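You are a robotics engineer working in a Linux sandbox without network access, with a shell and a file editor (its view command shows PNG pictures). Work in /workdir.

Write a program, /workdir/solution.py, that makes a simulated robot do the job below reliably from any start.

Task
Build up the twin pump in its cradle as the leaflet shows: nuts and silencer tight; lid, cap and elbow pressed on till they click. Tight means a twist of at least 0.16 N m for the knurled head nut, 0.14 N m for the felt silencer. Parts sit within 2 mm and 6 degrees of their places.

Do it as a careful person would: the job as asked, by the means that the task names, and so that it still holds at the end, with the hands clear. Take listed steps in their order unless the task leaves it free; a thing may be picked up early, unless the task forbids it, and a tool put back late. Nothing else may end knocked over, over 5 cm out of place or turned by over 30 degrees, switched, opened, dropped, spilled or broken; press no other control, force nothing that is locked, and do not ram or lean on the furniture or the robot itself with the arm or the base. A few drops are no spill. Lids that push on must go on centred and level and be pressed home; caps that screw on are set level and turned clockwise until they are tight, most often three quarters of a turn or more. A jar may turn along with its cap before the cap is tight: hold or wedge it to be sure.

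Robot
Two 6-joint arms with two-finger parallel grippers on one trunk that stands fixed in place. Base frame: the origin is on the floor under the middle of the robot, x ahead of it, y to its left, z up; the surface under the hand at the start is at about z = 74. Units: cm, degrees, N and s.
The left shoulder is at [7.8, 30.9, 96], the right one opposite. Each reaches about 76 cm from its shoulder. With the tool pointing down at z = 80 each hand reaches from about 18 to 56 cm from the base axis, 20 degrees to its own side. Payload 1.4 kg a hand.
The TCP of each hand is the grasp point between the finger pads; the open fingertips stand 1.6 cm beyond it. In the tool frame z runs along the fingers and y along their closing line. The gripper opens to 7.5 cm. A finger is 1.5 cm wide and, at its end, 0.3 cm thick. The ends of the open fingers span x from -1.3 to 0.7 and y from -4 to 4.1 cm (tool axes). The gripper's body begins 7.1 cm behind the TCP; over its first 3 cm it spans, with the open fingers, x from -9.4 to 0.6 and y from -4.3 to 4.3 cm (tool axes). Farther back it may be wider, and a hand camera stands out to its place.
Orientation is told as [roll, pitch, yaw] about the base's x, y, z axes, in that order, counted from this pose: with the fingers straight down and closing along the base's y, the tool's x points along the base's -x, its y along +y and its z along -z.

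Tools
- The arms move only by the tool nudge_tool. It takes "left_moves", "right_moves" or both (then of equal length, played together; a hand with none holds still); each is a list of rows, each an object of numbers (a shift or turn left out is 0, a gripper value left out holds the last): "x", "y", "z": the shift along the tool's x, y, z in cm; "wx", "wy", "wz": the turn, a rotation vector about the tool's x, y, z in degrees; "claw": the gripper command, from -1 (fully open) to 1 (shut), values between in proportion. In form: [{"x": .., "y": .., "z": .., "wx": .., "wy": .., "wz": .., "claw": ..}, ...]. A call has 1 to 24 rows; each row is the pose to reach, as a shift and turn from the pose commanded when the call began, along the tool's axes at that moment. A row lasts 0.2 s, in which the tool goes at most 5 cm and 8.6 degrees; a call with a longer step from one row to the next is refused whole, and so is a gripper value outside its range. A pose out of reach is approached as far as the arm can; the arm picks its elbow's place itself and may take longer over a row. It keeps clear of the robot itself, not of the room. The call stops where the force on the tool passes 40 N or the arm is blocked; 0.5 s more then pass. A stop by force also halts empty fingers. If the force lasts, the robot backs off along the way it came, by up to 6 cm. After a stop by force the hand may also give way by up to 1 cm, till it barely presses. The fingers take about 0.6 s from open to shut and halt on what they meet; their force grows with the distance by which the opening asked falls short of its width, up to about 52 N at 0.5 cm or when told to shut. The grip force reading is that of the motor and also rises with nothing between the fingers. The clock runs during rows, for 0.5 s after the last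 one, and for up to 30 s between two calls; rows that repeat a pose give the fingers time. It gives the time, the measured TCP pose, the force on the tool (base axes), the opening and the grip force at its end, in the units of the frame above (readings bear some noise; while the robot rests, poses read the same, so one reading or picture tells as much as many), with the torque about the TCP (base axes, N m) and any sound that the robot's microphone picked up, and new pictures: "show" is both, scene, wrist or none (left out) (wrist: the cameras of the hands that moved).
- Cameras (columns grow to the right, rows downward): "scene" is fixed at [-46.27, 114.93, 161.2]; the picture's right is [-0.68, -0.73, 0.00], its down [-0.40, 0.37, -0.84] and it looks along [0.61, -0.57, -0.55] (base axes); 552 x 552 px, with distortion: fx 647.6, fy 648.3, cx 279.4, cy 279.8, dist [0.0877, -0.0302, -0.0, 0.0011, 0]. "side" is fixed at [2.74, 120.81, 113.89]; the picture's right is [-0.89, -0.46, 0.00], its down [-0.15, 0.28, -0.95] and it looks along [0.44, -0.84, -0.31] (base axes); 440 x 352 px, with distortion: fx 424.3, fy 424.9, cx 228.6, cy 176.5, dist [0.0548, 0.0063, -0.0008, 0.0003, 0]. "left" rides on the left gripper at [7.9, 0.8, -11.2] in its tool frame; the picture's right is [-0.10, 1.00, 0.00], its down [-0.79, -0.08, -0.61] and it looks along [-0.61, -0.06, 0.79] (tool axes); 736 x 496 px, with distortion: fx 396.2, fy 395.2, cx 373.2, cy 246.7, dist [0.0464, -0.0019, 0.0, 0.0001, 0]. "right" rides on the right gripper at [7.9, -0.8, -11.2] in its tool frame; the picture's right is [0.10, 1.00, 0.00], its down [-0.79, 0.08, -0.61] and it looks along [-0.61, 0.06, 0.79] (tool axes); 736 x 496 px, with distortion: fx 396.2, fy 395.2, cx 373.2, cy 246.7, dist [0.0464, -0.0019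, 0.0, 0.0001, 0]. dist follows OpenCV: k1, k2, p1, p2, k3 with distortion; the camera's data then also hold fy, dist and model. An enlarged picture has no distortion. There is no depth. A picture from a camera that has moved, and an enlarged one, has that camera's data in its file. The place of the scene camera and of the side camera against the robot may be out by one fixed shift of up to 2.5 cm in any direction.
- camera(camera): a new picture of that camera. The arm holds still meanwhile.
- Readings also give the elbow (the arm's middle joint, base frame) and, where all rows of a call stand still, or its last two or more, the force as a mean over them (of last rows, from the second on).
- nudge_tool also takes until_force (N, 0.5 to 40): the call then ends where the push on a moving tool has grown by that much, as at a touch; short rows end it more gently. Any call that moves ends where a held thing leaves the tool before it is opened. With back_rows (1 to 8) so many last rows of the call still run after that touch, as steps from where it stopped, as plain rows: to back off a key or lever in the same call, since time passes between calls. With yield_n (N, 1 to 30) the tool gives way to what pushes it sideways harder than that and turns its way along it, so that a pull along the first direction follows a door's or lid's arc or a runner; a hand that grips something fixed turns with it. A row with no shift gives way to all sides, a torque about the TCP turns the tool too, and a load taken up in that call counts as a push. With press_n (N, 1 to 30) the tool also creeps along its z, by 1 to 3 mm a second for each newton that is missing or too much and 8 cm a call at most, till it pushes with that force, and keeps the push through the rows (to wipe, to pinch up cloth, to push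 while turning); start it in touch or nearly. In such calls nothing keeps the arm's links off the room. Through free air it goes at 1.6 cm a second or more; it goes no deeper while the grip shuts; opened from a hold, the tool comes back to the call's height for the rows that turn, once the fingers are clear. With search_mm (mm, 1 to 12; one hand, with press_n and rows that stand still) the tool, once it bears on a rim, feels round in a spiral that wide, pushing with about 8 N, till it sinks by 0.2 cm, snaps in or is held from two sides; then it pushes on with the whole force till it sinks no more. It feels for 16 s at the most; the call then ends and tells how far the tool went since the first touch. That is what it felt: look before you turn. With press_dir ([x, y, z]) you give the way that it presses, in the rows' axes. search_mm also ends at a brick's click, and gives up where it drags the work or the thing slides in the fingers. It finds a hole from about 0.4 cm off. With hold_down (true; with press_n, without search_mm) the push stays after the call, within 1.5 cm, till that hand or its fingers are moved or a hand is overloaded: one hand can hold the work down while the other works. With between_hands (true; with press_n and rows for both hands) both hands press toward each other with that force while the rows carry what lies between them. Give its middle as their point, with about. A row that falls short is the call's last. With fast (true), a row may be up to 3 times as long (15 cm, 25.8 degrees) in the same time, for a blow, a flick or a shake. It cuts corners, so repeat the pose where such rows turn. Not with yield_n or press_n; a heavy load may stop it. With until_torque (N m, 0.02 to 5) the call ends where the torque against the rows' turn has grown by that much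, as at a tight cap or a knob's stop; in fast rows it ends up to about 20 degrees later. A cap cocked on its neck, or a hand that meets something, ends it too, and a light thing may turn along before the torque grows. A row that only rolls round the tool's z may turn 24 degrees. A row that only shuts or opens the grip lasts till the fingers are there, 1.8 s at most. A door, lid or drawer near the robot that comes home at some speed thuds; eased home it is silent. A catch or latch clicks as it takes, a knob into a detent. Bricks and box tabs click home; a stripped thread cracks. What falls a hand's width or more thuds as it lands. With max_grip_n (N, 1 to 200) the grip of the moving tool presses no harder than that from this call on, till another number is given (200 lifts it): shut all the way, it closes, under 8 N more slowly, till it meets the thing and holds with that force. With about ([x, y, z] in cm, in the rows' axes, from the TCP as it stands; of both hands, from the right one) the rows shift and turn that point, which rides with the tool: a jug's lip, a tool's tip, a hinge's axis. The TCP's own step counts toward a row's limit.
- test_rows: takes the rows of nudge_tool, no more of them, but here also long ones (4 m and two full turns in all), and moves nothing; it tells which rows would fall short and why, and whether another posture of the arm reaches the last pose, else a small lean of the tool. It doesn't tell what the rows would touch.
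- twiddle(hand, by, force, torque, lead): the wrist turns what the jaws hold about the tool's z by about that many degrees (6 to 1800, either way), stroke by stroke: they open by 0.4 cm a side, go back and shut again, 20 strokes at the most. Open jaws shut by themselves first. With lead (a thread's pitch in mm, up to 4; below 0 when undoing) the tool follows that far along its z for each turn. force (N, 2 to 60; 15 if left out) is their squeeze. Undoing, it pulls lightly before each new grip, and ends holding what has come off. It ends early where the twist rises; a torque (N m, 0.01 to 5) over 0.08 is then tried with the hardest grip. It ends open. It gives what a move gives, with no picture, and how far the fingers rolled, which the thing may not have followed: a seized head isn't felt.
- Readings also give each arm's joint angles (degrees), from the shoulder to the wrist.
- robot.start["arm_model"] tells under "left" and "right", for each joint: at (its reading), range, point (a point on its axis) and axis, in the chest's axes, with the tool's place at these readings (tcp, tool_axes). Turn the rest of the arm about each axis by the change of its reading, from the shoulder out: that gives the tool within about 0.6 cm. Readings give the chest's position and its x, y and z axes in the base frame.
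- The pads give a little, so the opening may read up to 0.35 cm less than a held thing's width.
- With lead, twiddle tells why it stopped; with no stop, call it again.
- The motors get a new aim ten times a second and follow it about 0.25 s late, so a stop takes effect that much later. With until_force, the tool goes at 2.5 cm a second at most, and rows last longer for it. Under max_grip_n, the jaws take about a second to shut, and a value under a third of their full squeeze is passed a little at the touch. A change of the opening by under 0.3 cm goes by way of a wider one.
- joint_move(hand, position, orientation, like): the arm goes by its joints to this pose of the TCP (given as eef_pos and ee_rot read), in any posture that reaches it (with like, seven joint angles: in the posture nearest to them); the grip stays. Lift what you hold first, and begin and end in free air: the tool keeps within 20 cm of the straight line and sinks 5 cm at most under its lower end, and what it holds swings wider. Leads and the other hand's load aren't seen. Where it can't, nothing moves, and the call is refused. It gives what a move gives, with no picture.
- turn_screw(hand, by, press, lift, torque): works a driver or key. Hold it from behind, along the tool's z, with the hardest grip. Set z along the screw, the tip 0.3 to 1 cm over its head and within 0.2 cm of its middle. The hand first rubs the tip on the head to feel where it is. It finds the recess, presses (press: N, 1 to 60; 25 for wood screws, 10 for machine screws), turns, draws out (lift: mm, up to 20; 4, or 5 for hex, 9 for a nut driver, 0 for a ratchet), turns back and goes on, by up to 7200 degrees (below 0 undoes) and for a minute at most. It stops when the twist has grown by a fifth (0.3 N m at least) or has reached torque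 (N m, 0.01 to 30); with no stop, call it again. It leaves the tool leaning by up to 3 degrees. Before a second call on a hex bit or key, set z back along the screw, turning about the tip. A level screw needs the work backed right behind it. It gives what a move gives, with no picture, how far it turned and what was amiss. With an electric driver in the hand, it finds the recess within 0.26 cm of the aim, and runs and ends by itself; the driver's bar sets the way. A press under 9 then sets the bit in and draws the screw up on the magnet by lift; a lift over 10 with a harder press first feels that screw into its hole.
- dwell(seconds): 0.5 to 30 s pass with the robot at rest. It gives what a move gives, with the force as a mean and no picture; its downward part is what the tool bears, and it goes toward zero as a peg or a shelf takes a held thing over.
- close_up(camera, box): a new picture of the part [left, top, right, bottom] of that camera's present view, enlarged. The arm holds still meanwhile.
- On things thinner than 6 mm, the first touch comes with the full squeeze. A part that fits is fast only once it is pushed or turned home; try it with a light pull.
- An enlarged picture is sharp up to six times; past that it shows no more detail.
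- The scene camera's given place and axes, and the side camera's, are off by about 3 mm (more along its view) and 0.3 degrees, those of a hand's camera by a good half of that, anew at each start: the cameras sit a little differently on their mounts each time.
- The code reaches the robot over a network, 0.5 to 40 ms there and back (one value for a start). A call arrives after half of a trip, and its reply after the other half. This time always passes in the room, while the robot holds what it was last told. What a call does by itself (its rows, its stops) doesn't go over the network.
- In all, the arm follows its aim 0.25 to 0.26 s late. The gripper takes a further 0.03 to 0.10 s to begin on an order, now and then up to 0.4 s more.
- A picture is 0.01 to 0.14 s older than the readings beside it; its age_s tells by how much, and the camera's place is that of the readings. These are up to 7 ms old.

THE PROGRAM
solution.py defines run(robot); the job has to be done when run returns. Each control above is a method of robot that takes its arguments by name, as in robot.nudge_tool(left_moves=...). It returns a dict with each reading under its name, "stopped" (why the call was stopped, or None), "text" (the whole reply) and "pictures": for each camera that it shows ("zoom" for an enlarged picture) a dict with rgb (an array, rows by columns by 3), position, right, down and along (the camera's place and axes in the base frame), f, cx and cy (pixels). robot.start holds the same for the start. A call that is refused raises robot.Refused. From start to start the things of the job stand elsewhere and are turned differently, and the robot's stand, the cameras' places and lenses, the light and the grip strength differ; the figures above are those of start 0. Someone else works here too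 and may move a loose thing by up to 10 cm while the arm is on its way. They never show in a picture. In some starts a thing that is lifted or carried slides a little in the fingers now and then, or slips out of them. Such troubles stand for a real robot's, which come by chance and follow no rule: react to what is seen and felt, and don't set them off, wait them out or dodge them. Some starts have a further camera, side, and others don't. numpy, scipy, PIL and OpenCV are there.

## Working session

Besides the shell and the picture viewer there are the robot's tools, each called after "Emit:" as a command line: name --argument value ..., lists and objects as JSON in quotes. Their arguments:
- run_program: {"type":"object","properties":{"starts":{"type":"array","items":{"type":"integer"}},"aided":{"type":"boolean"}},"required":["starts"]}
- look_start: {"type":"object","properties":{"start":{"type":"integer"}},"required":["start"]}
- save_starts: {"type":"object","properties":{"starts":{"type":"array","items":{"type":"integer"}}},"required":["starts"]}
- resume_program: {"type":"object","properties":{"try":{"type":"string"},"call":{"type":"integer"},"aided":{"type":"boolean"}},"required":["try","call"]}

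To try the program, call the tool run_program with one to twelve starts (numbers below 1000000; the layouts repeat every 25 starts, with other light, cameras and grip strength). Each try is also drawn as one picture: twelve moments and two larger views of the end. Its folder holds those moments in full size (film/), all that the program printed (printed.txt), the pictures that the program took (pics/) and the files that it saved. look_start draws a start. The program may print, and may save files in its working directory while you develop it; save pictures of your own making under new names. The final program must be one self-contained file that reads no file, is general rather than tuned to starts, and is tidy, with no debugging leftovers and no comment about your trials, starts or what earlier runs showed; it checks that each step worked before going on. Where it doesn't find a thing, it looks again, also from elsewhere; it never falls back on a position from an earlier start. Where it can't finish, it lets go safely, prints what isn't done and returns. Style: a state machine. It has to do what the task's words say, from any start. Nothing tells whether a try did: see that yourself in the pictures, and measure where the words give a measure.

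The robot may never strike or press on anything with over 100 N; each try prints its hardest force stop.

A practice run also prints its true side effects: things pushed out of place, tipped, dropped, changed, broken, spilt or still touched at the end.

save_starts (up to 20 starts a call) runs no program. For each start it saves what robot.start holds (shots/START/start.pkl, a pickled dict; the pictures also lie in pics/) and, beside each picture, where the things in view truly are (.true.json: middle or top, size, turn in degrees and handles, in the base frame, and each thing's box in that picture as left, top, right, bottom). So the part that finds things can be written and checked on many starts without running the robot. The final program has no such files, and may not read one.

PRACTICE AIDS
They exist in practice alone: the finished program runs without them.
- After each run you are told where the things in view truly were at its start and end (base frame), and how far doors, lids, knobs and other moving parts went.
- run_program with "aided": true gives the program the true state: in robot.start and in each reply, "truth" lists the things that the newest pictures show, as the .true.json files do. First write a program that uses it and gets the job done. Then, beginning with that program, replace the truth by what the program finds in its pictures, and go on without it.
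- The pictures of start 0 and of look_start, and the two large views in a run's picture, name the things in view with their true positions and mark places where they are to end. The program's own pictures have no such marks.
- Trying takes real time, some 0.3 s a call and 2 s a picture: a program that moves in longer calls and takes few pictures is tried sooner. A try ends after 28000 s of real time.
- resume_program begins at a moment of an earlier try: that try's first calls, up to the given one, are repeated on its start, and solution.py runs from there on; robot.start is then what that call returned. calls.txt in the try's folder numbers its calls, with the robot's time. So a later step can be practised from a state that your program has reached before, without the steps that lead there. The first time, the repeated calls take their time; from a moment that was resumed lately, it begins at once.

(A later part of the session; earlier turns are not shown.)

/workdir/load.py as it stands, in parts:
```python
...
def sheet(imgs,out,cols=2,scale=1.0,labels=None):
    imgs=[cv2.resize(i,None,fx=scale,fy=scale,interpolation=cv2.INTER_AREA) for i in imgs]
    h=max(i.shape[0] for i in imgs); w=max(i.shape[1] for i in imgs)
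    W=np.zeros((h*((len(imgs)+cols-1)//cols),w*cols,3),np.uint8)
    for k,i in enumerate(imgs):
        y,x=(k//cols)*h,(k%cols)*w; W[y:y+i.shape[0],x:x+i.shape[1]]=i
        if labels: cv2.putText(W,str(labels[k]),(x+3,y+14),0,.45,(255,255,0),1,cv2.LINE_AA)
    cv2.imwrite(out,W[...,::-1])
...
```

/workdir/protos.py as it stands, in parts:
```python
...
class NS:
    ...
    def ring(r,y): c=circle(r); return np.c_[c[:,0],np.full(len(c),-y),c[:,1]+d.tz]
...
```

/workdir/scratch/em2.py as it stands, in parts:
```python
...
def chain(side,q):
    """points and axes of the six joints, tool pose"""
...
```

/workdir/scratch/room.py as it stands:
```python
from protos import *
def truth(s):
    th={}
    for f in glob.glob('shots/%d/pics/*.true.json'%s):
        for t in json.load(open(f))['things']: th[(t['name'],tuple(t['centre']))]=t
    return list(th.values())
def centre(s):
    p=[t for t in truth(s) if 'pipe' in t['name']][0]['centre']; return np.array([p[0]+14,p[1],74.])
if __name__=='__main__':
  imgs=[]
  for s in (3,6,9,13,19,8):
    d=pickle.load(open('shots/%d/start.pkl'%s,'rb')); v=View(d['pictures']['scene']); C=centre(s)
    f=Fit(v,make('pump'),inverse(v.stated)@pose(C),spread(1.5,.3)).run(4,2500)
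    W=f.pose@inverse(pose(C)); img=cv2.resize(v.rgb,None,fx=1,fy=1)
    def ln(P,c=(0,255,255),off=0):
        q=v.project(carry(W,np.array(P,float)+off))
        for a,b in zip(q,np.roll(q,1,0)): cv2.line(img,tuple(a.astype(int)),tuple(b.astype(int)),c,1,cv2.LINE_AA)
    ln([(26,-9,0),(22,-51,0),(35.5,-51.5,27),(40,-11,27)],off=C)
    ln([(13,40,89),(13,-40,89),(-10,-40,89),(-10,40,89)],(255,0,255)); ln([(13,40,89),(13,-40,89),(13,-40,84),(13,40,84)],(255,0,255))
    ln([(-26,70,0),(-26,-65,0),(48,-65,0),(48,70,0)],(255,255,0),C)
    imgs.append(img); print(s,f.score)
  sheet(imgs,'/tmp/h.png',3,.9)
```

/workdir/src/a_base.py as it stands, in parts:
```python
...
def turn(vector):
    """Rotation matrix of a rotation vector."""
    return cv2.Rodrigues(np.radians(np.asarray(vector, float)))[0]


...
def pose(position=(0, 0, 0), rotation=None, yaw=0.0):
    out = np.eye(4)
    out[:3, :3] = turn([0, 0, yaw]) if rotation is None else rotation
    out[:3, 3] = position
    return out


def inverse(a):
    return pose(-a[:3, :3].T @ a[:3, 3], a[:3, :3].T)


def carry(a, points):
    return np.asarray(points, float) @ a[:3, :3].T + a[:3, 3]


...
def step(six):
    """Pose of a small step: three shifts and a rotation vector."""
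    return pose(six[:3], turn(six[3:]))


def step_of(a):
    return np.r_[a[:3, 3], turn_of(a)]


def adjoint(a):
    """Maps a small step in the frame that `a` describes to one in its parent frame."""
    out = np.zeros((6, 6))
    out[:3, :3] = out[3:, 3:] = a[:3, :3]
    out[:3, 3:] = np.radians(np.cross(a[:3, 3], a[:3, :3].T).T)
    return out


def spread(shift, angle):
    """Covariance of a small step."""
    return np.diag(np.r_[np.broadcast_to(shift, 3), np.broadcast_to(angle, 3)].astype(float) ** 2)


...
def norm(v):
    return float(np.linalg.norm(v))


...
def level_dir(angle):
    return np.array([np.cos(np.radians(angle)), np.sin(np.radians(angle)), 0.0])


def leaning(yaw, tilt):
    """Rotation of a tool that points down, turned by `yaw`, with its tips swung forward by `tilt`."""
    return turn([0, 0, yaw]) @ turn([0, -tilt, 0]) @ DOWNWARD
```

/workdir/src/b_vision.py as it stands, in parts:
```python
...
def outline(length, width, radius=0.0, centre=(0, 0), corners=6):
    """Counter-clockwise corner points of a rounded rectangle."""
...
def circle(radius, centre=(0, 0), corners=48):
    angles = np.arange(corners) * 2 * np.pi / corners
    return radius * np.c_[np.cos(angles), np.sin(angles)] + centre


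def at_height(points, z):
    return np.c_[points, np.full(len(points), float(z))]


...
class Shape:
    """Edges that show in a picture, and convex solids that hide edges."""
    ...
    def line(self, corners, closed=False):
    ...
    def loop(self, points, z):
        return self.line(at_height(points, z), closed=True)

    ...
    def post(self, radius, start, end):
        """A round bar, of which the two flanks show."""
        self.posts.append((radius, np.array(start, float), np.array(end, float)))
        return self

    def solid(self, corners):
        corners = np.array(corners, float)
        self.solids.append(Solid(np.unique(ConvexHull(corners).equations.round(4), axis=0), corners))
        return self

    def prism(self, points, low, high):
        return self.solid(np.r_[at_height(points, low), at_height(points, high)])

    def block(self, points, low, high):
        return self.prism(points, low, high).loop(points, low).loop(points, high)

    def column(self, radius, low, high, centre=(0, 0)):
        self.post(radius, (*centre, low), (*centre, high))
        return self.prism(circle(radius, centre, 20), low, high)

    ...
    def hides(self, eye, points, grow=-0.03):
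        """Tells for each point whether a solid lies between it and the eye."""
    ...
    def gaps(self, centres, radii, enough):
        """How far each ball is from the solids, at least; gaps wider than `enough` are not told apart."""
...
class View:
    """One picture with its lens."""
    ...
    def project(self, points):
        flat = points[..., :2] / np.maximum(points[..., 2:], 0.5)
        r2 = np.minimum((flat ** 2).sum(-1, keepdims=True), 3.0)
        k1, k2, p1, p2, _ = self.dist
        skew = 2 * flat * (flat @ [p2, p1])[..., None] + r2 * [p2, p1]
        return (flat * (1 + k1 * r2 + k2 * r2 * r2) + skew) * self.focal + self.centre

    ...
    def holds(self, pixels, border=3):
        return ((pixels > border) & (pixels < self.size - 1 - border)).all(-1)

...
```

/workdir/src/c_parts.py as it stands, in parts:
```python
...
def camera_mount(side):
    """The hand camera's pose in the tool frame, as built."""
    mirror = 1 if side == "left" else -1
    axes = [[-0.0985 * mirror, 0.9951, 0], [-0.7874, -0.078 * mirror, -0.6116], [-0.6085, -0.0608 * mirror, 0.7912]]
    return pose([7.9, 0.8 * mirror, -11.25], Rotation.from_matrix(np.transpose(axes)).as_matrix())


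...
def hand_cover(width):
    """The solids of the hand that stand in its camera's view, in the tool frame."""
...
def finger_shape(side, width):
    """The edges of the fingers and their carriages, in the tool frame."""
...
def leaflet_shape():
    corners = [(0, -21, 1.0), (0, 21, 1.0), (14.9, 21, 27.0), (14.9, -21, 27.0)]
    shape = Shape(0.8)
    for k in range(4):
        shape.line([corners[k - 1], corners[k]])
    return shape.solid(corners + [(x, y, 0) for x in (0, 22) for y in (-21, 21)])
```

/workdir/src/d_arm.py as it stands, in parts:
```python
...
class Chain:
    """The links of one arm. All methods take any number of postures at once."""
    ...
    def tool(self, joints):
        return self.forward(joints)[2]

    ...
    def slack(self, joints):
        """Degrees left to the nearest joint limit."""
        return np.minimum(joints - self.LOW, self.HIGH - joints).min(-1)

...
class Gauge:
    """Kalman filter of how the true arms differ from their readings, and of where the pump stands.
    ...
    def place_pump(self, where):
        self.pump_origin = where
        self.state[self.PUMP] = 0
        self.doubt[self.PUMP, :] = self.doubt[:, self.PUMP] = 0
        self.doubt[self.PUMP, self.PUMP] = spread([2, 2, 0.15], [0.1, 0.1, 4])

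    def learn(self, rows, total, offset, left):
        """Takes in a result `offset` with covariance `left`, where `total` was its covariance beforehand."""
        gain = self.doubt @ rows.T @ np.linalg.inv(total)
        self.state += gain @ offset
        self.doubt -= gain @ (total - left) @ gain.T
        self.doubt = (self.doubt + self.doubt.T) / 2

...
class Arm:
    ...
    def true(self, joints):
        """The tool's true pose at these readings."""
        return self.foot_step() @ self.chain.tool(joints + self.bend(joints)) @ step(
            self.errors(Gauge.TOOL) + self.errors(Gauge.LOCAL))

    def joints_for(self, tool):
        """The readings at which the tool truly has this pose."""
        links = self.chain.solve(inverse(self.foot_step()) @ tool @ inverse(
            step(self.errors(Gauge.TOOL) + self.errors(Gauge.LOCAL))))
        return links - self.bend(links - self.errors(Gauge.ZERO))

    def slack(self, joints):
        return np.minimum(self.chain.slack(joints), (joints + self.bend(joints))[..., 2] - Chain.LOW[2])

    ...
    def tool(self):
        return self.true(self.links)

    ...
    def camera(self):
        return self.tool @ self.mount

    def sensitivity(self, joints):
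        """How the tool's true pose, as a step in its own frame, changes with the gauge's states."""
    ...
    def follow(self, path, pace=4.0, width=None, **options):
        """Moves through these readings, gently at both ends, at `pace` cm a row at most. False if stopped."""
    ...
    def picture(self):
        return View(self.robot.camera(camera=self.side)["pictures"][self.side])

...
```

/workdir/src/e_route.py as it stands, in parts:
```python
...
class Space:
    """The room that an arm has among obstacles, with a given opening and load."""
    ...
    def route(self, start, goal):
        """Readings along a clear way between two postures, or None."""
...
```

View /tmp/m.png

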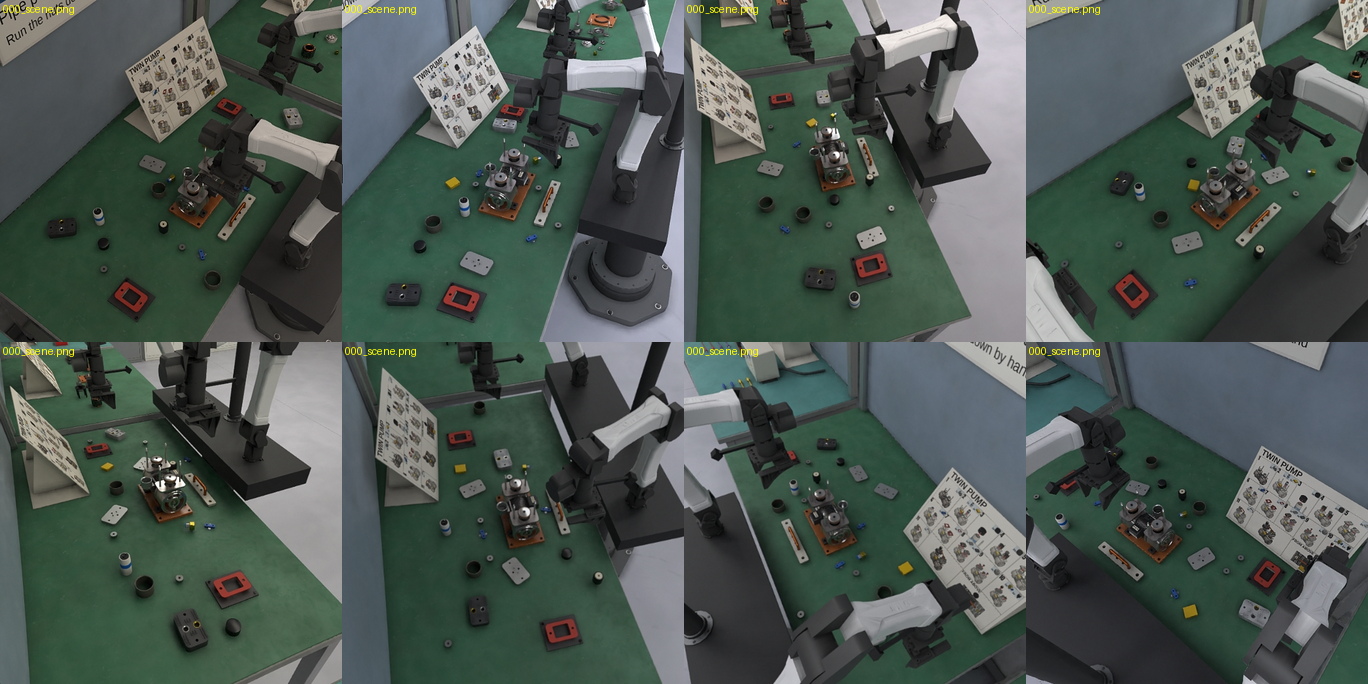

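```bash
cd /workdir && cat >> src/c_parts.py <<'E'


PLAN = outline(8.8, 5.6, 1.02)
BANKS, STUDS = (6.0, -6.0), (3.4, -3.4)


def pump_shape():
    """The bare pump in its cradle. The origin is on the table; the capacitor's cup lies toward +x."""
    shape = Shape(0.3).prism(outline(12.4, 22), 0, 0.77).loop(outline(12.4, 22), 0.77)
    shape.solid([(x, y, z) for x, z in circle(4.3, (0, 5.6), 16) for y in (-9.6, 9.6)])
    for y in BANKS:
        shape.prism(PLAN + [0, y], 10.1, 10.7).loop(PLAN + [0, y], 10.7).ring(1.87, 10.7, (0, y))
        shape.prism(circle(2.18, (0, y), 20), 12.3, 13.0)
        shape.ring(2.184, 12.99, (0, y)).ring(1.93, 13.25, (0, y)).ring(0.387, 13.615, (0, y))
        for x in STUDS:
            shape.column(0.294, 11.0, 17.9, (x, y)).prism(circle(0.16, (x, y), 8), 17.9, 18.3).ring(0.164, 18.32, (x, y))
            shape.ring(0.462, 0.98, (np.sign(x) * 5.2, np.sign(y) * 10.0))
            shape.loop(outline(2.6, 2.58, 0, (np.sign(x) * 4.13, y)), 1.7)
    shape.post(1.822, (6, 0, 7.4), (6, 0, 10.06)).prism(circle(1.82, (6, 0), 20), 7.2, 9.85)
    shape.ring(1.822, 10.06, (6, 0)).ring(1.57, 9.85, (6, 0))
    shape.prism(outline(3.4, 4.0, 0, (-4.5, 0)), 7.0, 9.5).prism(outline(2.87, 3.43, 0, (-4.5, 0)), 9.0, 10.09)
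    shape.loop(outline(2.87, 3.43, 0, (-4.5, 0)), 10.09).loop(outline(1.034, 2.416, 0, (-4.5, 0)), 10.37)
    for y in (-0.8, 0, 0.8):
        shape.ring(0.223, 10.51, (-4.5, y))
    return shape


def capacitor_shape():
    shape = Shape(0.2).column(1.5, 0, 6.35).ring(1.5, 0.05).ring(1.41, 6.35).ring(1.2, 6.39)
    return shape.ring(1.51, 2.92).ring(1.51, 4.3)


def lid_shape():
    top = outline(3.4, 4.0, 0.15)
    return Shape(0.2, 7.0).prism(top, 0, 1.08).loop(top, 1.08).loop(outline(3.4, 4.0, 0.4), 0)


def cap_shape():
    return Shape(0.15).column(1.775, 0, 1.88).ring(1.775, 0).ring(1.76, 1.88)


def sleeve_shape():
    return Shape(0.25).column(2.5, 0, 3.2).ring(2.5, 0).ring(2.47, 3.2).ring(2.35, 3.2)


def plate_shape():
    shape = Shape(0.25).block(PLAN, 0, 0.98)
    for sign in (-1, 1):
        shape.ring(0.33, 0.98, (3.4 * sign, 0)).ring(0.33, 0.98, (0, 1.1 * sign))
        shape.post(0.19, (sign, 0, 1.1), (sign, 0, 1.45))
    return shape


def reed_shape():
    shape = Shape(0.15).block(outline(3.41, 1.2, 0.31), 0, 0.77).loop(outline(0.8, 2.81, 0.39), 0.19)
    return shape.prism(outline(0.9, 2.9, 0.4, corners=3), 0, 0.15).ring(0.25, 0.77, (1, 0)).ring(0.25, 0.77, (-1, 0))


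def gasket_shape():
    shape = Shape(0.25).loop(PLAN, 0).loop(PLAN, 0.29).loop(outline(4.76, 3.57, 0.4), 0.29)
    for sign in (-1, 1):
        shape.prism(PLAN[PLAN[:, 0] * sign > 0].tolist() + [(2.38 * sign, 2.8), (2.38 * sign, -2.8)], 0, 0.29)
        shape.prism(outline(6, 1.0, 0, (0, 2.3 * sign)), 0, 0.29).ring(0.36, 0.29, (3.4 * sign, 0))
    return shape


def head_shape():
    """A cylinder head; its brass port lies toward -y."""
    shape = Shape(0.25).block(PLAN, 0, 2.19).ring(0.333, 2.19, (3.4, 0)).ring(0.333, 2.19, (-3.4, 0))
    return shape.ring(0.78, 2.2, (0, -1.6)).ring(0.76, 2.2, (0, 1.2))


def nut_shape():
    shape = Shape(0.12).column(1.04, 0.42, 1.4).ring(1.04, 0.42).ring(1.02, 1.4).ring(0.322, 1.4)
    return shape.prism(circle(0.75, corners=10), 0, 0.42)


def elbow_shape():
    """The push-in elbow; its collar points toward -y."""
    def hoop(radius, y, corners=48):
        return np.insert(circle(radius, (0, 2.02), corners), 1, y, axis=1)
    shape = Shape(0.12).block(outline(1.556, 1.556, 0.21), 0.73, 2.73).column(0.49, 0, 0.73)
    for x, y in outline(1.45, 1.45):
        shape.line([(x, y, 0.85), (x, y, 2.6)])
    shape.post(0.67, (0, -0.78, 2.02), (0, -1.86, 2.02)).post(0.74, (0, -1.86, 2.02), (0, -2.12, 2.02))
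    shape.line(hoop(0.74, -1.86), True).line(hoop(0.74, -2.12), True).line(hoop(0.39, -2.12), True)
    return shape.solid(np.r_[hoop(0.74, -1.86, 16), hoop(0.74, -2.12, 16)]).solid(
        np.r_[hoop(0.67, -0.6, 16), hoop(0.67, -1.86, 16)])


def silencer_shape():
    shape = Shape(0.15).column(1.6, 2.48, 5.2).column(0.81, 0.7, 2.38).column(0.49, 0, 0.7)
    shape.ring(1.5, 2.38).ring(1.625, 4.99).ring(1.1, 5.6).ring(0.285, 5.6).ring(0.49, 0)
    return shape.solid(np.r_[at_height(circle(1.6, corners=20), 5.2), at_height(circle(1.3, corners=20), 5.6)])


def pipe_shape():
    """The link pipe, which runs along y. The origin is midway between the ends of its legs."""
    shape = Shape(0.2).post(0.465, (0, -3.4, 3.55), (0, 3.4, 3.55))
    shape.solid([(x, y, z) for x, z in circle(0.465, (0, 3.55), 12) for y in (-4.4, 4.4)])
    for sign in (-1, 1):
        shape.column(0.465, 0, 2.55, (0, 4.4 * sign)).ring(0.465, 0, (0, 4.4 * sign))
        bend = [(0, sign * y, z) for y, z in circle(1.0, (3.4, 2.55), 12)[:4]]
        for start, end in zip(bend, bend[1:]):
            shape.post(0.465, start, end)
    return shape


def holder_shape():
    """The bar that holds the pipe, and the pipe's bores in it, on the table."""
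    shape = Shape(0.3).block(outline(3.2, 20, 0.2, corners=3), 0, 1.16)
    for y in (-8.4, -4.4, 4.4, 8.4):
        shape.ring(0.555, 1.16, (0, y))
    return shape
E
cat > scratch/survey.py <<'E'
import sys; sys.path[:0]=['/workdir/scratch','/workdir']
from load import *
def sight(arm,view,shape,where,own,pump=False,cover=None,keep=3,tries=1500):
    g=arm.gauge; A=adjoint(inverse(where)@arm.tool); rows=-A@arm.sensitivity(arm.links)
    if pump: rows[:,Gauge.PUMP]=np.eye(6)
    total=rows@g.doubt@rows.T+own
    f=Fit(view,shape,inverse(arm.camera)@where,total,cover).run(keep,tries)
    f.rows,f.total=rows,total
    return f
def accept(arm,f):
    arm.gauge.learn(f.rows,f.total,step_of(inverse(f.guess)@f.pose),np.linalg.inv(np.linalg.inv(f.total)+f.info))
def run(robot):
    g=Gauge(); arms={s:Arm(robot,s,g) for s in ('left','right')}
    st=int(os.getcwd().split('start')[-1]); here=os.getcwd()
    os.chdir('/workdir'); from room import truth,centre; C=centre(st%25); os.chdir(here)
    g.place_pump(pose(C)); P=pump_shape()
    obs=Shape().add(P,pose(C)).add(leaflet_shape(),pose(C+[20,-31,0])).prism(outline(24.5,87,0,(4.2,0)),79,86).prism(outline(4,300,0,(C[0]+50,0)),70,200).prism(outline(70,200,0,(50,0)),70,82)
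    rng=np.random.default_rng(st); out=[]
    def go(arm,q):
        p=Space(arm,obs,7.5).route(arm.joints,q)
        return p is not None and arm.follow(p)
    def park(arm): return go(arm,arm.joints_for(pose([22,-52*arm.chain.sign,102],leaning(-50*arm.chain.sign,5))))
    for arm in arms.values(): print(park(arm),end=' ')
    X,Y=np.meshgrid(np.arange(-24,36,2.),np.arange(-62,62,2.)); cells=np.c_[X.ravel(),Y.ravel(),np.ones(X.size)]+C
    cells=cells[(cells[:,0]>17)&(np.min([np.linalg.norm(cells[:,:2]-a.chain.foot[:2],axis=1) for a in arms.values()],0)<77)]
    need=np.ones(len(cells))
    for side in sorted(arms,key=lambda s:(s=='left')!=(C[1]>0)):
        arm=arms[side]; rec=[]
        lens=arm.picture(); cov=Shape().add(hand_cover(7.5),inverse(arm.mount))
        f=Fit(lens,finger_shape(side,arm.width),inverse(arm.mount),adjoint(arm.mount)@spread(.12,.25)@adjoint(arm.mount).T).run(2,500); arm.mount=inverse(f.pose)
        T=np.array([pose(arm.chain.foot*[1,1,0]+r*level_dir(a)+[0,0,z],turn([0,0,a])@turn([0,-t,0])@turn([0,0,ro])@DOWNWARD) for r,a,z,t,ro in rng.uniform([20,-75,94,-10,-115],[60,75,112,50,115],(1500,5))])
        Q=arm.joints_for(T); Q=Q[arm.slack(Q)>6]; Q=Q[Space(arm,obs,7.5).gaps(Q,3.5)>3][:250]
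        cams=arm.true(Q)@arm.mount; val=[]; hid=Shape().add(P,pose(C)).add(leaflet_shape(),pose(C+[24,-31,0]))
        for c in cams:
            s=carry(inverse(c),cells); d=np.linalg.norm(s,axis=1); steep=(c[2,3]-75)/d
            ok=(s[:,2]>5)&lens.holds(lens.project(s),35)&(d<52)&(steep>.7); i=np.flatnonzero(ok)
            ok[i]=~cov.hides(np.zeros(3),s[i],.5)&~hid.hides(c[:3,3],cells[i],1.); val.append(ok*steep**2)
        val=np.array(val); mine=np.linalg.norm(cells[:,:2]-arm.chain.foot[:2],axis=1)<np.linalg.norm(cells[:,:2]-arm.chain.foot[:2]*[1,-1],axis=1)+10
        for k in range(5):
            b=np.argmax(val@(need*mine)); need[val[b]>0]*=.1
            if not go(arm,Q[b]): print('no way'); continue
            o=robot.camera(camera=side)['pictures'][side]; v=View(o)
            f=sight(arm,v,P,g.pump,spread(.01,.05),True,cov,4,2500); print(side[0],'%.2f/%d'%(f.score,f.count),end=' ')
            if f.score>.65 and f.count>200: accept(arm,f)
            out.append(dict(side=side,pic=o,links=arm.links,joints=arm.joints,camera=arm.camera,mount=arm.mount))
        park(arm)
    print('unseen',(need==1).mean())
    for o in out: a=arms[o['side']]; o['late']=a.true(o['links'])@a.mount
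    pickle.dump((out,g.pump,C),open('log.pkl','wb')); print(step_of(inverse(pose(C))@g.pump))
E
cp scratch/survey.py solution.py
```

```text
(no output)
```

Emit:
run_program --starts '[3,8,13,30,39,44]' --aided true

```text
start 3: the program ran to its end; ended at 60 s after 29 calls; force stops 0; side effects: none; picture: runs/013_start3/film.png
truly, at the start (base frame, cm): twin cylinder sleeve middle [23.7, 45.1, 75.6], turned 41.0 degrees; pegged valve plate middle [65.3, 19.3, 74.8], turned 98.0 degrees; reed valve middle [31.2, 39.3, 74.4], turned 47.0 degrees; head gasket middle [40.5, 63.0, 75.8], turned -90.0 degrees; black intake head middle [73.4, 57.4, 75.1], turned -47.0 degrees; twin cylinder sleeve middle [56.2, 27.8, 75.6], turned -170.0 degrees; pegged valve plate middle [35.4, -1.4, 74.8], turned 111.0 degrees; reed valve middle [32.8, 9.2, 74.4], turned 90.0 degrees; head gasket middle [57.0, -21.0, 75.8], turned -90.0 degrees; silver outlet head middle [33.9, -29.9, 75.1], turned -137.0 degrees; copper link pipe middle [29.0, 21.0, 76.4], turned -90.0 degrees; twin pump capacitor middle [65.4, 48.3, 77.6], turned -7.0 degrees; knurled head nut middle [37.5, 41.0, 74.7], turned 122.0 degrees; knurled head nut middle [52.9, 60.8, 74.7], turned -148.0 degrees; knurled head nut middle [46.5, 1.4, 74.7], turned 110.0 degrees; knurled head nut middle [55.1, -11.1, 74.7], turned 161.0 degrees
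truly, at the end (base frame, cm): twin cylinder sleeve middle [23.7, 45.1, 75.6], turned 41.0 degrees; pegged valve plate middle [65.3, 19.3, 74.8], turned 98.0 degrees; reed valve middle [31.2, 39.3, 74.4], turned 47.0 degrees; head gasket middle [40.5, 63.0, 75.8], turned -90.0 degrees; black intake head middle [73.4, 57.4, 75.1], turned -47.0 degrees; twin cylinder sleeve middle [56.2, 27.8, 75.6], turned -170.0 degrees; pegged valve plate middle [35.4, -1.4, 74.8], turned 111.0 degrees; reed valve middle [32.8, 9.2, 74.4], turned 90.0 degrees; head gasket middle [57.0, -21.0, 75.8], turned -90.0 degrees; silver outlet head middle [33.9, -29.9, 75.1], turned -137.0 degrees; copper link pipe middle [29.0, 21.0, 76.4], turned -90.0 degrees; twin pump capacitor middle [65.4, 48.3, 77.6], turned -7.0 degrees; knurled head nut middle [37.5, 41.0, 74.7], turned 122.0 degrees; knurled head nut middle [52.9, 60.8, 74.7], turned -148.0 degrees; knurled head nut middle [46.5, 1.4, 74.7], turned 110.0 degrees; knurled head nut middle [55.1, -11.1, 74.7], turned 161.0 degrees
True True l 0.00/0 l 0.97/133 l 0.90/183 l 0.87/267 l 0.00/0 r 0.85/130 r 0.00/0 r 0.84/975 r 0.00/0 r 0.00/0 unseen 0.24670329670329672
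[ 0.46 -0.02  0.06  0.01  0.02 -0.18]

start 8: the program ran to its end; ended at 60 s after 27 calls; force stops 0; side effects: none; picture: runs/013_start8/film.png
truly, at the start (base frame, cm): twin cylinder sleeve middle [52.2, -7.9, 75.6], turned -137.0 degrees; pegged valve plate middle [40.6, -8.3, 74.8], turned 153.0 degrees; reed valve middle [31.0, -0.2, 74.4], turned -32.0 degrees; head gasket middle [40.5, 13.0, 75.8], turned -90.0 degrees; black intake head middle [73.3, -8.5, 75.1], turned 26.0 degrees; twin cylinder sleeve middle [22.3, -70.5, 75.6], turned -163.0 degrees; pegged valve plate middle [37.3, -49.1, 74.8], turned -20.0 degrees; reed valve middle [45.7, -54.0, 74.4], turned 73.0 degrees; head gasket middle [57.0, -71.0, 75.8], turned -90.0 degrees; silver outlet head middle [56.4, -49.8, 75.1], turned 28.0 degrees; copper link pipe middle [29.0, -29.0, 76.4], turned -90.0 degrees; twin pump capacitor middle [64.4, -9.5, 77.6], turned 99.0 degrees; knurled head nut middle [54.8, 6.8, 74.7], turned 78.0 degrees; knurled head nut middle [61.0, 21.3, 74.7], turned 151.0 degrees; knurled head nut middle [44.4, -77.8, 74.7], turned 63.0 degrees; knurled head nut middle [27.4, -47.0, 74.7], turned 9.0 degrees
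truly, at the end (base frame, cm): twin cylinder sleeve middle [52.2, -7.9, 75.6], turned -137.0 degrees; pegged valve plate middle [40.6, -8.3, 74.8], turned 153.0 degrees; reed valve middle [31.0, -0.2, 74.4], turned -32.0 degrees; head gasket middle [40.5, 13.0, 75.8], turned -90.0 degrees; black intake head middle [73.3, -8.5, 75.1], turned 26.0 degrees; twin cylinder sleeve middle [22.3, -70.5, 75.6], turned -163.0 degrees; pegged valve plate middle [37.3, -49.1, 74.8], turned -20.0 degrees; reed valve middle [45.7, -54.0, 74.4], turned 73.0 degrees; head gasket middle [57.0, -71.0, 75.8], turned -90.0 degrees; silver outlet head middle [56.4, -49.8, 75.1], turned 28.0 degrees; copper link pipe middle [29.0, -29.0, 76.4], turned -90.0 degrees; twin pump capacitor middle [64.4, -9.5, 77.6], turned 99.0 degrees; knurled head nut middle [54.8, 6.8, 74.7], turned 78.0 degrees; knurled head nut middle [61.0, 21.3, 74.7], turned 151.0 degrees; knurled head nut middle [44.4, -77.8, 74.7], turned 63.0 degrees; knurled head nut middle [27.4, -47.0, 74.7], turned 9.0 degrees
True True r 0.66/45 r 0.98/65 r 0.00/0 r 0.91/227 r 0.88/895 l 0.00/0 l 0.00/0 l 0.80/717 l 0.00/0 l 0.00/0 unseen 0.2447710570944036
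[ 0.45  0.15  0.01  0.01  0.02 -0.16]

start 13: the program ran to its end; ended at 70 s after 31 calls; force stops 0; side effects: none; picture: runs/013_start13/film.png
truly, at the start (base frame, cm): twin cylinder sleeve middle [62.2, 37.2, 75.6], turned -80.0 degrees; pegged valve plate middle [49.0, 40.5, 74.8], turned 24.0 degrees; reed valve middle [32.9, 19.6, 74.4], turned 68.0 degrees; head gasket middle [40.5, 63.0, 75.8], turned -90.0 degrees; black intake head middle [63.2, 51.1, 75.1], turned -4.0 degrees; twin cylinder sleeve middle [46.5, -35.7, 75.6], turned 161.0 degrees; pegged valve plate middle [56.8, 4.5, 74.8], turned -75.0 degrees; reed valve middle [56.9, 24.3, 74.4], turned 6.0 degrees; head gasket middle [57.0, -21.0, 75.8], turned -90.0 degrees; silver outlet head middle [43.0, -6.2, 75.1], turned -179.0 degrees; copper link pipe middle [29.0, 21.0, 76.4], turned -90.0 degrees; twin pump capacitor middle [68.8, 20.3, 77.6], turned -103.0 degrees; knurled head nut middle [56.3, 34.3, 74.7], turned 154.0 degrees; knurled head nut middle [73.7, 58.7, 74.7], turned 150.0 degrees; knurled head nut middle [42.4, 2.6, 74.7], turned -173.0 degrees; knurled head nut middle [56.6, 19.0, 74.7], turned 68.0 degrees
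truly, at the end (base frame, cm): twin cylinder sleeve middle [62.2, 37.2, 75.6], turned -80.0 degrees; pegged valve plate middle [49.0, 40.5, 74.8], turned 24.0 degrees; reed valve middle [32.9, 19.6, 74.4], turned 68.0 degrees; head gasket middle [40.5, 63.0, 75.8], turned -90.0 degrees; black intake head middle [63.2, 51.1, 75.1], turned -4.0 degrees; twin cylinder sleeve middle [46.5, -35.7, 75.6], turned 161.0 degrees; pegged valve plate middle [56.8, 4.5, 74.8], turned -75.0 degrees; reed valve middle [56.9, 24.3, 74.4], turned 6.0 degrees; head gasket middle [57.0, -21.0, 75.8], turned -90.0 degrees; silver outlet head middle [43.0, -6.2, 75.1], turned -179.0 degrees; copper link pipe middle [29.0, 21.0, 76.4], turned -90.0 degrees; twin pump capacitor middle [68.8, 20.3, 77.6], turned -103.0 degrees; knurled head nut middle [56.3, 34.3, 74.7], turned 154.0 degrees; knurled head nut middle [73.7, 58.7, 74.7], turned 150.0 degrees; knurled head nut middle [42.4, 2.6, 74.7], turned -173.0 degrees; knurled head nut middle [56.6, 19.0, 74.7], turned 68.0 degrees
True True l 0.92/137 l 0.00/0 l 0.86/659 l 0.86/733 l 0.00/0 r 0.00/0 r 0.96/170 r 0.00/0 r 0.92/211 r 0.00/0 unseen 0.25934065934065936
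[-0.37  0.28  0.01 -0.    0.03  1.19]

start 30: the program ran to its end; ended at 52 s after 29 calls; force stops 0; side effects: none; picture: runs/013_start30/film.png
truly, at the start (base frame, cm): twin cylinder sleeve middle [59.7, 52.6, 75.6], turned 50.0 degrees; pegged valve plate middle [41.5, 60.7, 74.8], turned -96.0 degrees; reed valve middle [29.4, 46.4, 74.4], turned -42.0 degrees; head gasket middle [40.5, 73.0, 75.8], turned -90.0 degrees; black intake head middle [56.1, 76.8, 75.1], turned -71.0 degrees; twin cylinder sleeve middle [42.5, -3.3, 75.6], turned 96.0 degrees; pegged valve plate middle [30.7, -2.3, 74.8], turned 28.0 degrees; reed valve middle [55.8, 25.8, 74.4], turned 5.0 degrees; head gasket middle [57.0, -11.0, 75.8], turned -90.0 degrees; silver outlet head middle [56.7, -1.5, 75.1], turned 98.0 degrees; copper link pipe middle [29.0, 31.0, 76.4], turned -90.0 degrees; twin pump capacitor middle [52.9, 44.0, 77.6], turned -4.0 degrees; knurled head nut middle [23.1, 39.3, 74.7], turned 130.0 degrees; knurled head nut middle [54.5, 31.8, 74.7], turned 87.0 degrees; knurled head nut middle [33.8, 26.1, 74.7], turned -167.0 degrees; knurled head nut middle [44.2, -11.5, 74.7], turned 178.0 degrees
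truly, at the end (base frame, cm): twin cylinder sleeve middle [59.7, 52.6, 75.6], turned 50.0 degrees; pegged valve plate middle [41.5, 60.7, 74.8], turned -96.0 degrees; reed valve middle [29.4, 46.4, 74.4], turned -42.0 degrees; head gasket middle [40.5, 73.0, 75.8], turned -90.0 degrees; black intake head middle [56.1, 76.8, 75.1], turned -71.0 degrees; twin cylinder sleeve middle [42.5, -3.3, 75.6], turned 96.0 degrees; pegged valve plate middle [30.7, -2.3, 74.8], turned 28.0 degrees; reed valve middle [55.8, 25.8, 74.4], turned 5.0 degrees; head gasket middle [57.0, -11.0, 75.8], turned -90.0 degrees; silver outlet head middle [56.7, -1.5, 75.1], turned 98.0 degrees; copper link pipe middle [29.0, 31.0, 76.4], turned -90.0 degrees; twin pump capacitor middle [52.9, 44.0, 77.6], turned -4.0 degrees; knurled head nut middle [23.1, 39.3, 74.7], turned 130.0 degrees; knurled head nut middle [54.5, 31.8, 74.7], turned 87.0 degrees; knurled head nut middle [33.8, 26.1, 74.7], turned -167.0 degrees; knurled head nut middle [44.2, -11.5, 74.7], turned 178.0 degrees
True True l 0.86/517 l 0.87/113 l 1.00/17 l 0.91/120 l 0.00/0 r 0.00/0 r 0.00/0 r 0.79/226 r 0.82/1042 r 0.00/0 unseen 0.3046919163369135
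[ 0.22 -0.52 -0.03  0.    0.02 -0.19]

start 39: the program ran to its end; ended at 58 s after 28 calls; force stops 0; side effects: none; picture: runs/013_start39/film.png
truly, at the start (base frame, cm): twin cylinder sleeve middle [20.4, 58.8, 75.6], turned 68.0 degrees; pegged valve plate middle [55.6, 44.2, 74.8], turned -109.0 degrees; reed valve middle [52.6, 22.2, 74.4], turned 143.0 degrees; head gasket middle [35.5, 68.0, 75.8], turned -90.0 degrees; black intake head middle [71.6, 48.2, 75.1], turned 11.0 degrees; twin cylinder sleeve middle [59.9, 19.9, 75.6], turned 16.0 degrees; pegged valve plate middle [41.3, 6.2, 74.8], turned -67.0 degrees; reed valve middle [31.2, 5.9, 74.4], turned -8.0 degrees; head gasket middle [52.2, -16.0, 75.8], turned -93.0 degrees; silver outlet head middle [33.7, -11.3, 75.1], turned -91.0 degrees; copper link pipe middle [24.0, 26.0, 76.4], turned -90.0 degrees; twin pump capacitor middle [40.4, 49.1, 77.6], turned 155.0 degrees; knurled head nut middle [44.8, 79.1, 74.7], turned 104.0 degrees; knurled head nut middle [39.8, 58.8, 74.7], turned 29.0 degrees; knurled head nut middle [19.3, 4.5, 74.7], turned -152.0 degrees; knurled head nut middle [19.6, -6.8, 74.7], turned -73.0 degrees
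truly, at the end (base frame, cm): twin cylinder sleeve middle [20.4, 58.8, 75.6], turned 68.0 degrees; pegged valve plate middle [55.6, 44.2, 74.8], turned -109.0 degrees; reed valve middle [52.6, 22.2, 74.4], turned 143.0 degrees; head gasket middle [35.5, 68.0, 75.8], turned -90.0 degrees; black intake head middle [71.6, 48.2, 75.1], turned 11.0 degrees; twin cylinder sleeve middle [59.9, 19.9, 75.6], turned 16.0 degrees; pegged valve plate middle [41.3, 6.2, 74.8], turned -67.0 degrees; reed valve middle [31.2, 5.9, 74.4], turned -8.0 degrees; head gasket middle [52.2, -16.0, 75.8], turned -93.0 degrees; silver outlet head middle [33.7, -11.3, 75.1], turned -91.0 degrees; copper link pipe middle [24.0, 26.0, 76.4], turned -90.0 degrees; twin pump capacitor middle [40.4, 49.1, 77.6], turned 155.0 degrees; knurled head nut middle [44.8, 79.1, 74.7], turned 104.0 degrees; knurled head nut middle [39.8, 58.8, 74.7], turned 29.0 degrees; knurled head nut middle [19.3, 4.5, 74.7], turned -152.0 degrees; knurled head nut middle [19.6, -6.8, 74.7], turned -73.0 degrees
True True l 0.95/44 l 0.81/302 l 0.86/290 l 0.00/0 l 0.89/527 r 0.00/0 r 0.84/228 r 0.00/0 r 0.73/646 r 0.84/165 unseen 0.2623239436619718
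[-0.45  0.13  0.01 -0.    0.04  0.54]

start 44: the program ran to its end; ended at 66 s after 31 calls; force stops 0; side effects: none; picture: runs/013_start44/film.png
truly, at the start (base frame, cm): twin cylinder sleeve middle [29.0, 38.4, 75.6], turned -130.0 degrees; pegged valve plate middle [65.5, 40.4, 74.8], turned -3.0 degrees; reed valve middle [53.7, 15.6, 74.4], turned -83.0 degrees; head gasket middle [40.5, 63.0, 75.8], turned -90.0 degrees; black intake head middle [60.9, 63.3, 75.1], turned 59.0 degrees; twin cylinder sleeve middle [47.3, -12.3, 75.6], turned 66.0 degrees; pegged valve plate middle [70.9, 26.1, 74.8], turned -150.0 degrees; reed valve middle [39.4, 4.5, 74.4], turned 97.0 degrees; head gasket middle [57.0, -21.0, 75.8], turned -90.0 degrees; silver outlet head middle [38.8, -19.7, 75.1], turned -5.0 degrees; copper link pipe middle [29.0, 21.0, 76.4], turned -90.0 degrees; twin pump capacitor middle [37.7, 43.0, 77.6], turned 52.0 degrees; knurled head nut middle [39.0, 36.7, 74.7], turned 97.0 degrees; knurled head nut middle [48.9, 56.4, 74.7], turned 73.0 degrees; knurled head nut middle [42.9, -1.2, 74.7], turned -15.0 degrees; knurled head nut middle [21.2, -5.7, 74.7], turned -149.0 degrees
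truly, at the end (base frame, cm): twin cylinder sleeve middle [29.0, 38.4, 75.6], turned -130.0 degrees; pegged valve plate middle [65.5, 40.4, 74.8], turned -3.0 degrees; reed valve middle [53.7, 15.6, 74.4], turned -83.0 degrees; head gasket middle [40.5, 63.0, 75.8], turned -90.0 degrees; black intake head middle [60.9, 63.3, 75.1], turned 59.0 degrees; twin cylinder sleeve middle [47.3, -12.3, 75.6], turned 66.0 degrees; pegged valve plate middle [70.9, 26.1, 74.8], turned -150.0 degrees; reed valve middle [39.4, 4.5, 74.4], turned 97.0 degrees; head gasket middle [57.0, -21.0, 75.8], turned -90.0 degrees; silver outlet head middle [38.8, -19.7, 75.1], turned -5.0 degrees; copper link pipe middle [29.0, 21.0, 76.4], turned -90.0 degrees; twin pump capacitor middle [37.7, 43.0, 77.6], turned 52.0 degrees; knurled head nut middle [39.0, 36.7, 74.7], turned 97.0 degrees; knurled head nut middle [48.9, 56.4, 74.7], turned 73.0 degrees; knurled head nut middle [42.9, -1.2, 74.7], turned -15.0 degrees; knurled head nut middle [21.2, -5.7, 74.7], turned -149.0 degrees
True True l 0.80/490 l 0.97/58 l 0.80/483 l 0.87/266 l 0.00/0 r 0.77/14 r 0.00/0 r 0.87/398 r 0.00/0 r 0.83/310 unseen 0.29285714285714287
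[-0.5   0.1   0.1   0.01  0.04 -0.03]
```

```bash
cd /workdir && cat > /tmp/a.py <<'E'
from load import *
out,pump,C=pickle.load(open('runs/013_start13/log.pkl','rb'))
sheet([o['pic']['rgb'] for o in out],'/tmp/h.png',4,.5,[o['side'][0]+str(o['camera'][:3,3].round()) for o in out])
for o in out:
    v=View(o['pic']); ch=Chain(o['side']); print(step_of(inverse(camera_mount(o['side']))@inverse(ch.tool(o['joints']))@v.stated).round(3), step_of(inverse(camera_mount(o['side']))@o['mount']).round(2))
E
./py /tmp/a.py
```

```text
[-0.08 -0.07 -0.01 -0.04  0.09  0.09] [ 0.06 -0.05  0.06  0.03  0.01 -0.16]
[ 0.05  0.06  0.04 -0.13 -0.06 -0.02] [ 0.06 -0.05  0.06  0.03  0.01 -0.16]
[ 0.06  0.    0.06 -0.17 -0.01  0.03] [ 0.06 -0.05  0.06  0.03  0.01 -0.16]
[-0.11 -0.04 -0.04  0.01  0.07  0.04] [ 0.06 -0.05  0.06  0.03  0.01 -0.16]
[-0.06 -0.09 -0.05 -0.03  0.14  0.06] [ 0.06 -0.05  0.06  0.03  0.01 -0.16]
[ 0.03  0.05 -0.07 -0.06 -0.16  0.11] [ 0.01  0.06 -0.28 -0.04  0.04 -0.02]
[ 0.06  0.08 -0.08 -0.06 -0.18  0.1 ] [ 0.01  0.06 -0.28 -0.04  0.04 -0.02]
[-0.01  0.04 -0.08 -0.02 -0.01  0.14] [ 0.01  0.06 -0.28 -0.04  0.04 -0.02]
[ 0.04  0.06 -0.1   0.01 -0.1   0.08] [ 0.01  0.06 -0.28 -0.04  0.04 -0.02]
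[ 0.03  0.1  -0.1   0.04 -0.07  0.17] [ 0.01  0.06 -0.28 -0.04  0.04 -0.02]
```

```bash
cd /workdir && cat > /tmp/a.py <<'E'
from load import *
from scipy.optimize import least_squares
for st in (13,3,8):
  out,pump,C=pickle.load(open('runs/013_start%d/log.pkl'%st,'rb'))
  for side in ('left','right'):
    O=[o for o in out if o['side']==side]; ch=Chain(side)
    def res(x):
        r=[]
        for o in O:
            c=ch.tool(o['joints'])@camera_mount(side)@step(x[6:]); c=pose(c[:3,3]+x[:3],turn(x[3:6])@c[:3,:3])
            r+=list(step_of(inverse(c)@View(o['pic']).stated))
        return np.array(r)
    s=least_squares(res,np.zeros(12)); print(side,s.x,np.abs(s.fun).max().round(3), step_of(inverse(camera_mount(side))@O[0]['mount']))
E
./py /tmp/a.py
```

```text
left [-0.07  0.07 -0.02  0.06 -0.08  0.01 -0.03  0.    0.01 -0.06  0.01  0.03] 0.031 [ 0.06 -0.05  0.06  0.03  0.01 -0.16]
right [-0.03 -0.01  0.07  0.04 -0.05  0.03  0.03  0.02 -0.03 -0.02 -0.11  0.14] 0.041 [ 0.01  0.06 -0.28 -0.04  0.04 -0.02]
left [ 0.01  0.13 -0.06 -0.01 -0.05 -0.27 -0.01  0.04 -0.06  0.02  0.16 -0.23] 0.039 [ 0.06 -0.2  -0.07 -0.    0.05  0.01]
right [-0.06  0.06  0.1  -0.01 -0.06 -0.13  0.03  0.01 -0.01 -0.03 -0.01 -0.04] 0.087 [ 0.08  0.07  0.03 -0.04  0.09 -0.  ]
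left [-0.    0.11  0.    0.02 -0.    0.09 -0.04  0.01  0.01 -0.04  0.02  0.06] 0.062 [-0.06  0.05 -0.04 -0.04 -0.13 -0.27]
right [-0.05  0.03  0.14  0.03 -0.01  0.16  0.04 -0.02  0.02  0.01 -0.16  0.19] 0.055 [-0.1   0.09  0.08 -0.01 -0.03  0.09]
```

View /tmp/h.png

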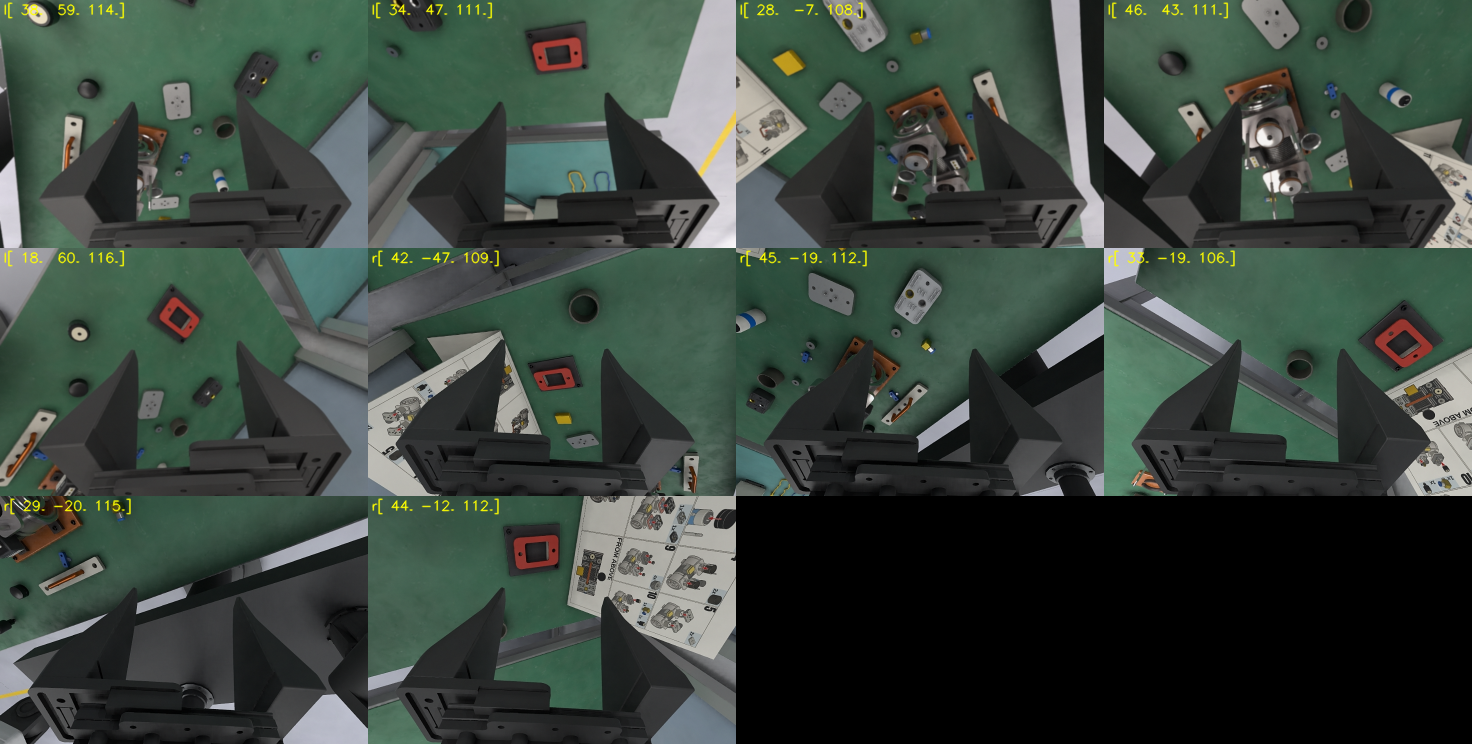

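```bash
cd /workdir && cat > /tmp/a.py <<'E'
from room import *
import collections
R=collections.defaultdict(list)
for st in (3,8,13,30,39,44):
  out,pump,C=pickle.load(open('runs/013_start%d/log.pkl'%st,'rb'))
  for o in out:
    v=View(o['pic']); rgb=cv2.GaussianBlur(v.rgb,(0,0),1).astype(float); g=(rgb[...,1]>rgb[...,0]*1.25)&(rgb[...,1]>rgb[...,2]*1.1); g[250:]=0
    tab=np.median(rgb[g],0); R['table'].append(tab); W=inverse(o['late'])@pump@inverse(pose(C)); cov=Shape().add(hand_cover(7.5),inverse(o['mount'])).add(pump_shape(),W@pose(C))
    for t in truth(st%25):
        n=t['name']; pts={'plate':[(2.2,1.5,1),(-2.2,-1.5,1)],'nut':[(.65,0,1.4),(-.65,0,1.4),(0,.65,1.4),(0,-.65,1.4)],'reed':[(0,0,.77)],'intake':[(2.4,0,2.2),(-2.4,0,2.2)],'outlet':[(2.4,0,2.2),(-2.4,0,2.2)],'sleeve':[(2.4,0,3.2),(-2.4,0,3.2),(0,2.4,3.2),(0,-2.4,3.2)],'capacitor':[(.7,0,6.4),(-.7,0,6.4)],'gasket':[(0,2.3,2),(0,-2.3,2)],'pipe':[(0,0,4.2)]}
        k=[k for k in pts if k in n][0]; s=carry(W@pose([*t['centre'][:2],74],yaw=t['yaw']+90),pts[k]); px=v.project(s)
        if (s[:,2]>5).all() and v.holds(px,10).all() and not cov.hides(np.zeros(3),s,.3).any() and np.linalg.norm(s[0])<50:
            c=np.median(rgb[px[:,1].round().astype(int),px[:,0].round().astype(int)],0); R[k].append(np.r_[c,c/tab*[58,104,76]])
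for k,v in R.items():
    v=np.array(v); print(k,len(v),np.percentile(v[:,:3],[2,50,98],axis=0).round().tolist())
    c=v[:,-3:]; print('     bright',np.percentile(c.mean(1),[0,10,50,90,100]).round(),'g-r',np.percentile((c[:,1]-c[:,0])/c.mean(1),[0,10,50,90,100]),'g-b',np.percentile((c[:,1]-c[:,2])/c.mean(1),[0,10,50,90,100]))
E
./py /tmp/a.py
```

```text
Traceback (most recent call last):
  File "/tmp/a.py", line 1, in <module>
    from room import *
ModuleNotFoundError: No module named 'room'
```

```bash
cd /workdir && cat py; sed -i 's#PYTHONPATH=/workdir#PYTHONPATH=/workdir:/workdir/scratch#' py; ./py /tmp/a.py
```

```text
#!/bin/bash
PYTHONPATH=/workdir:$PYTHONPATH exec python3 "$@"
table 60 [[43.0, 70.0, 54.0], [55.0, 84.0, 66.0], [63.0, 100.0, 81.0]]
     bright [54. 60. 68. 77. 87.] g-r [0.37 0.39 0.44 0.48 0.5 ] g-b [0.2  0.22 0.28 0.33 0.34]
sleeve 14 [[34.0, 49.0, 39.0], [50.0, 63.0, 56.0], [64.0, 76.0, 65.0]]
     bright [45. 53. 67. 75. 81.] g-r [0.18 0.2  0.34 0.53 0.57] g-b [0.15 0.19 0.26 0.32 0.35]
reed 13 [[36.0, 63.0, 109.0], [47.0, 73.0, 131.0], [152.0, 155.0, 171.0]]
     bright [ 95.  97. 104. 117. 192.] g-r [0.16 0.36 0.44 0.48 0.5 ] g-b [-0.71 -0.67 -0.63 -0.49  0.09]
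nut 33 [[49.0, 58.0, 50.0], [82.0, 84.0, 79.0], [150.0, 152.0, 155.0]]
     bright [ 50.  72.  97. 148. 175.] g-r [0.09 0.11 0.16 0.31 0.62] g-b [0.04 0.05 0.09 0.2  0.38]
capacitor 7 [[22.0, 22.0, 23.0], [32.0, 35.0, 38.0], [61.0, 61.0, 59.0]]
     bright [31. 32. 37. 61. 67.] g-r [0.09 0.11 0.15 0.26 0.39] g-b [0.01 0.01 0.05 0.14 0.22]
plate 20 [[93.0, 94.0, 96.0], [122.0, 122.0, 124.0], [180.0, 178.0, 181.0]]
     bright [116. 124. 145. 182. 207.] g-r [0.08 0.1  0.12 0.15 0.19] g-b [0.04 0.05 0.07 0.1  0.11]
pipe 7 [[70.0, 31.0, 6.0], [121.0, 61.0, 26.0], [160.0, 89.0, 43.0]]
     bright [ 44.  47.  80. 118. 121.] g-r [-0.92 -0.88 -0.65 -0.61 -0.58] g-b [0.53 0.54 0.58 0.74 0.81]
gasket 17 [[33.0, 24.0, 24.0], [124.0, 44.0, 38.0], [162.0, 68.0, 59.0]]
     bright [ 26.  41.  80.  88. 101.] g-r [-1.11 -1.07 -0.78 -0.01  0.3 ] g-b [0.02 0.05 0.12 0.15 0.24]
outlet 8 [[76.0, 77.0, 80.0], [126.0, 126.0, 127.0], [151.0, 155.0, 162.0]]
     bright [ 79. 112. 150. 164. 165.] g-r [0.12 0.13 0.15 0.18 0.19] g-b [0.04 0.05 0.07 0.08 0.09]
intake 3 [[35.0, 35.0, 37.0], [42.0, 42.0, 44.0], [56.0, 55.0, 57.0]]
     bright [51. 51. 51. 53. 54.] g-r [0.11 0.11 0.12 0.12 0.13] g-b [-0.01 -0.01  0.01  0.02  0.02]
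```

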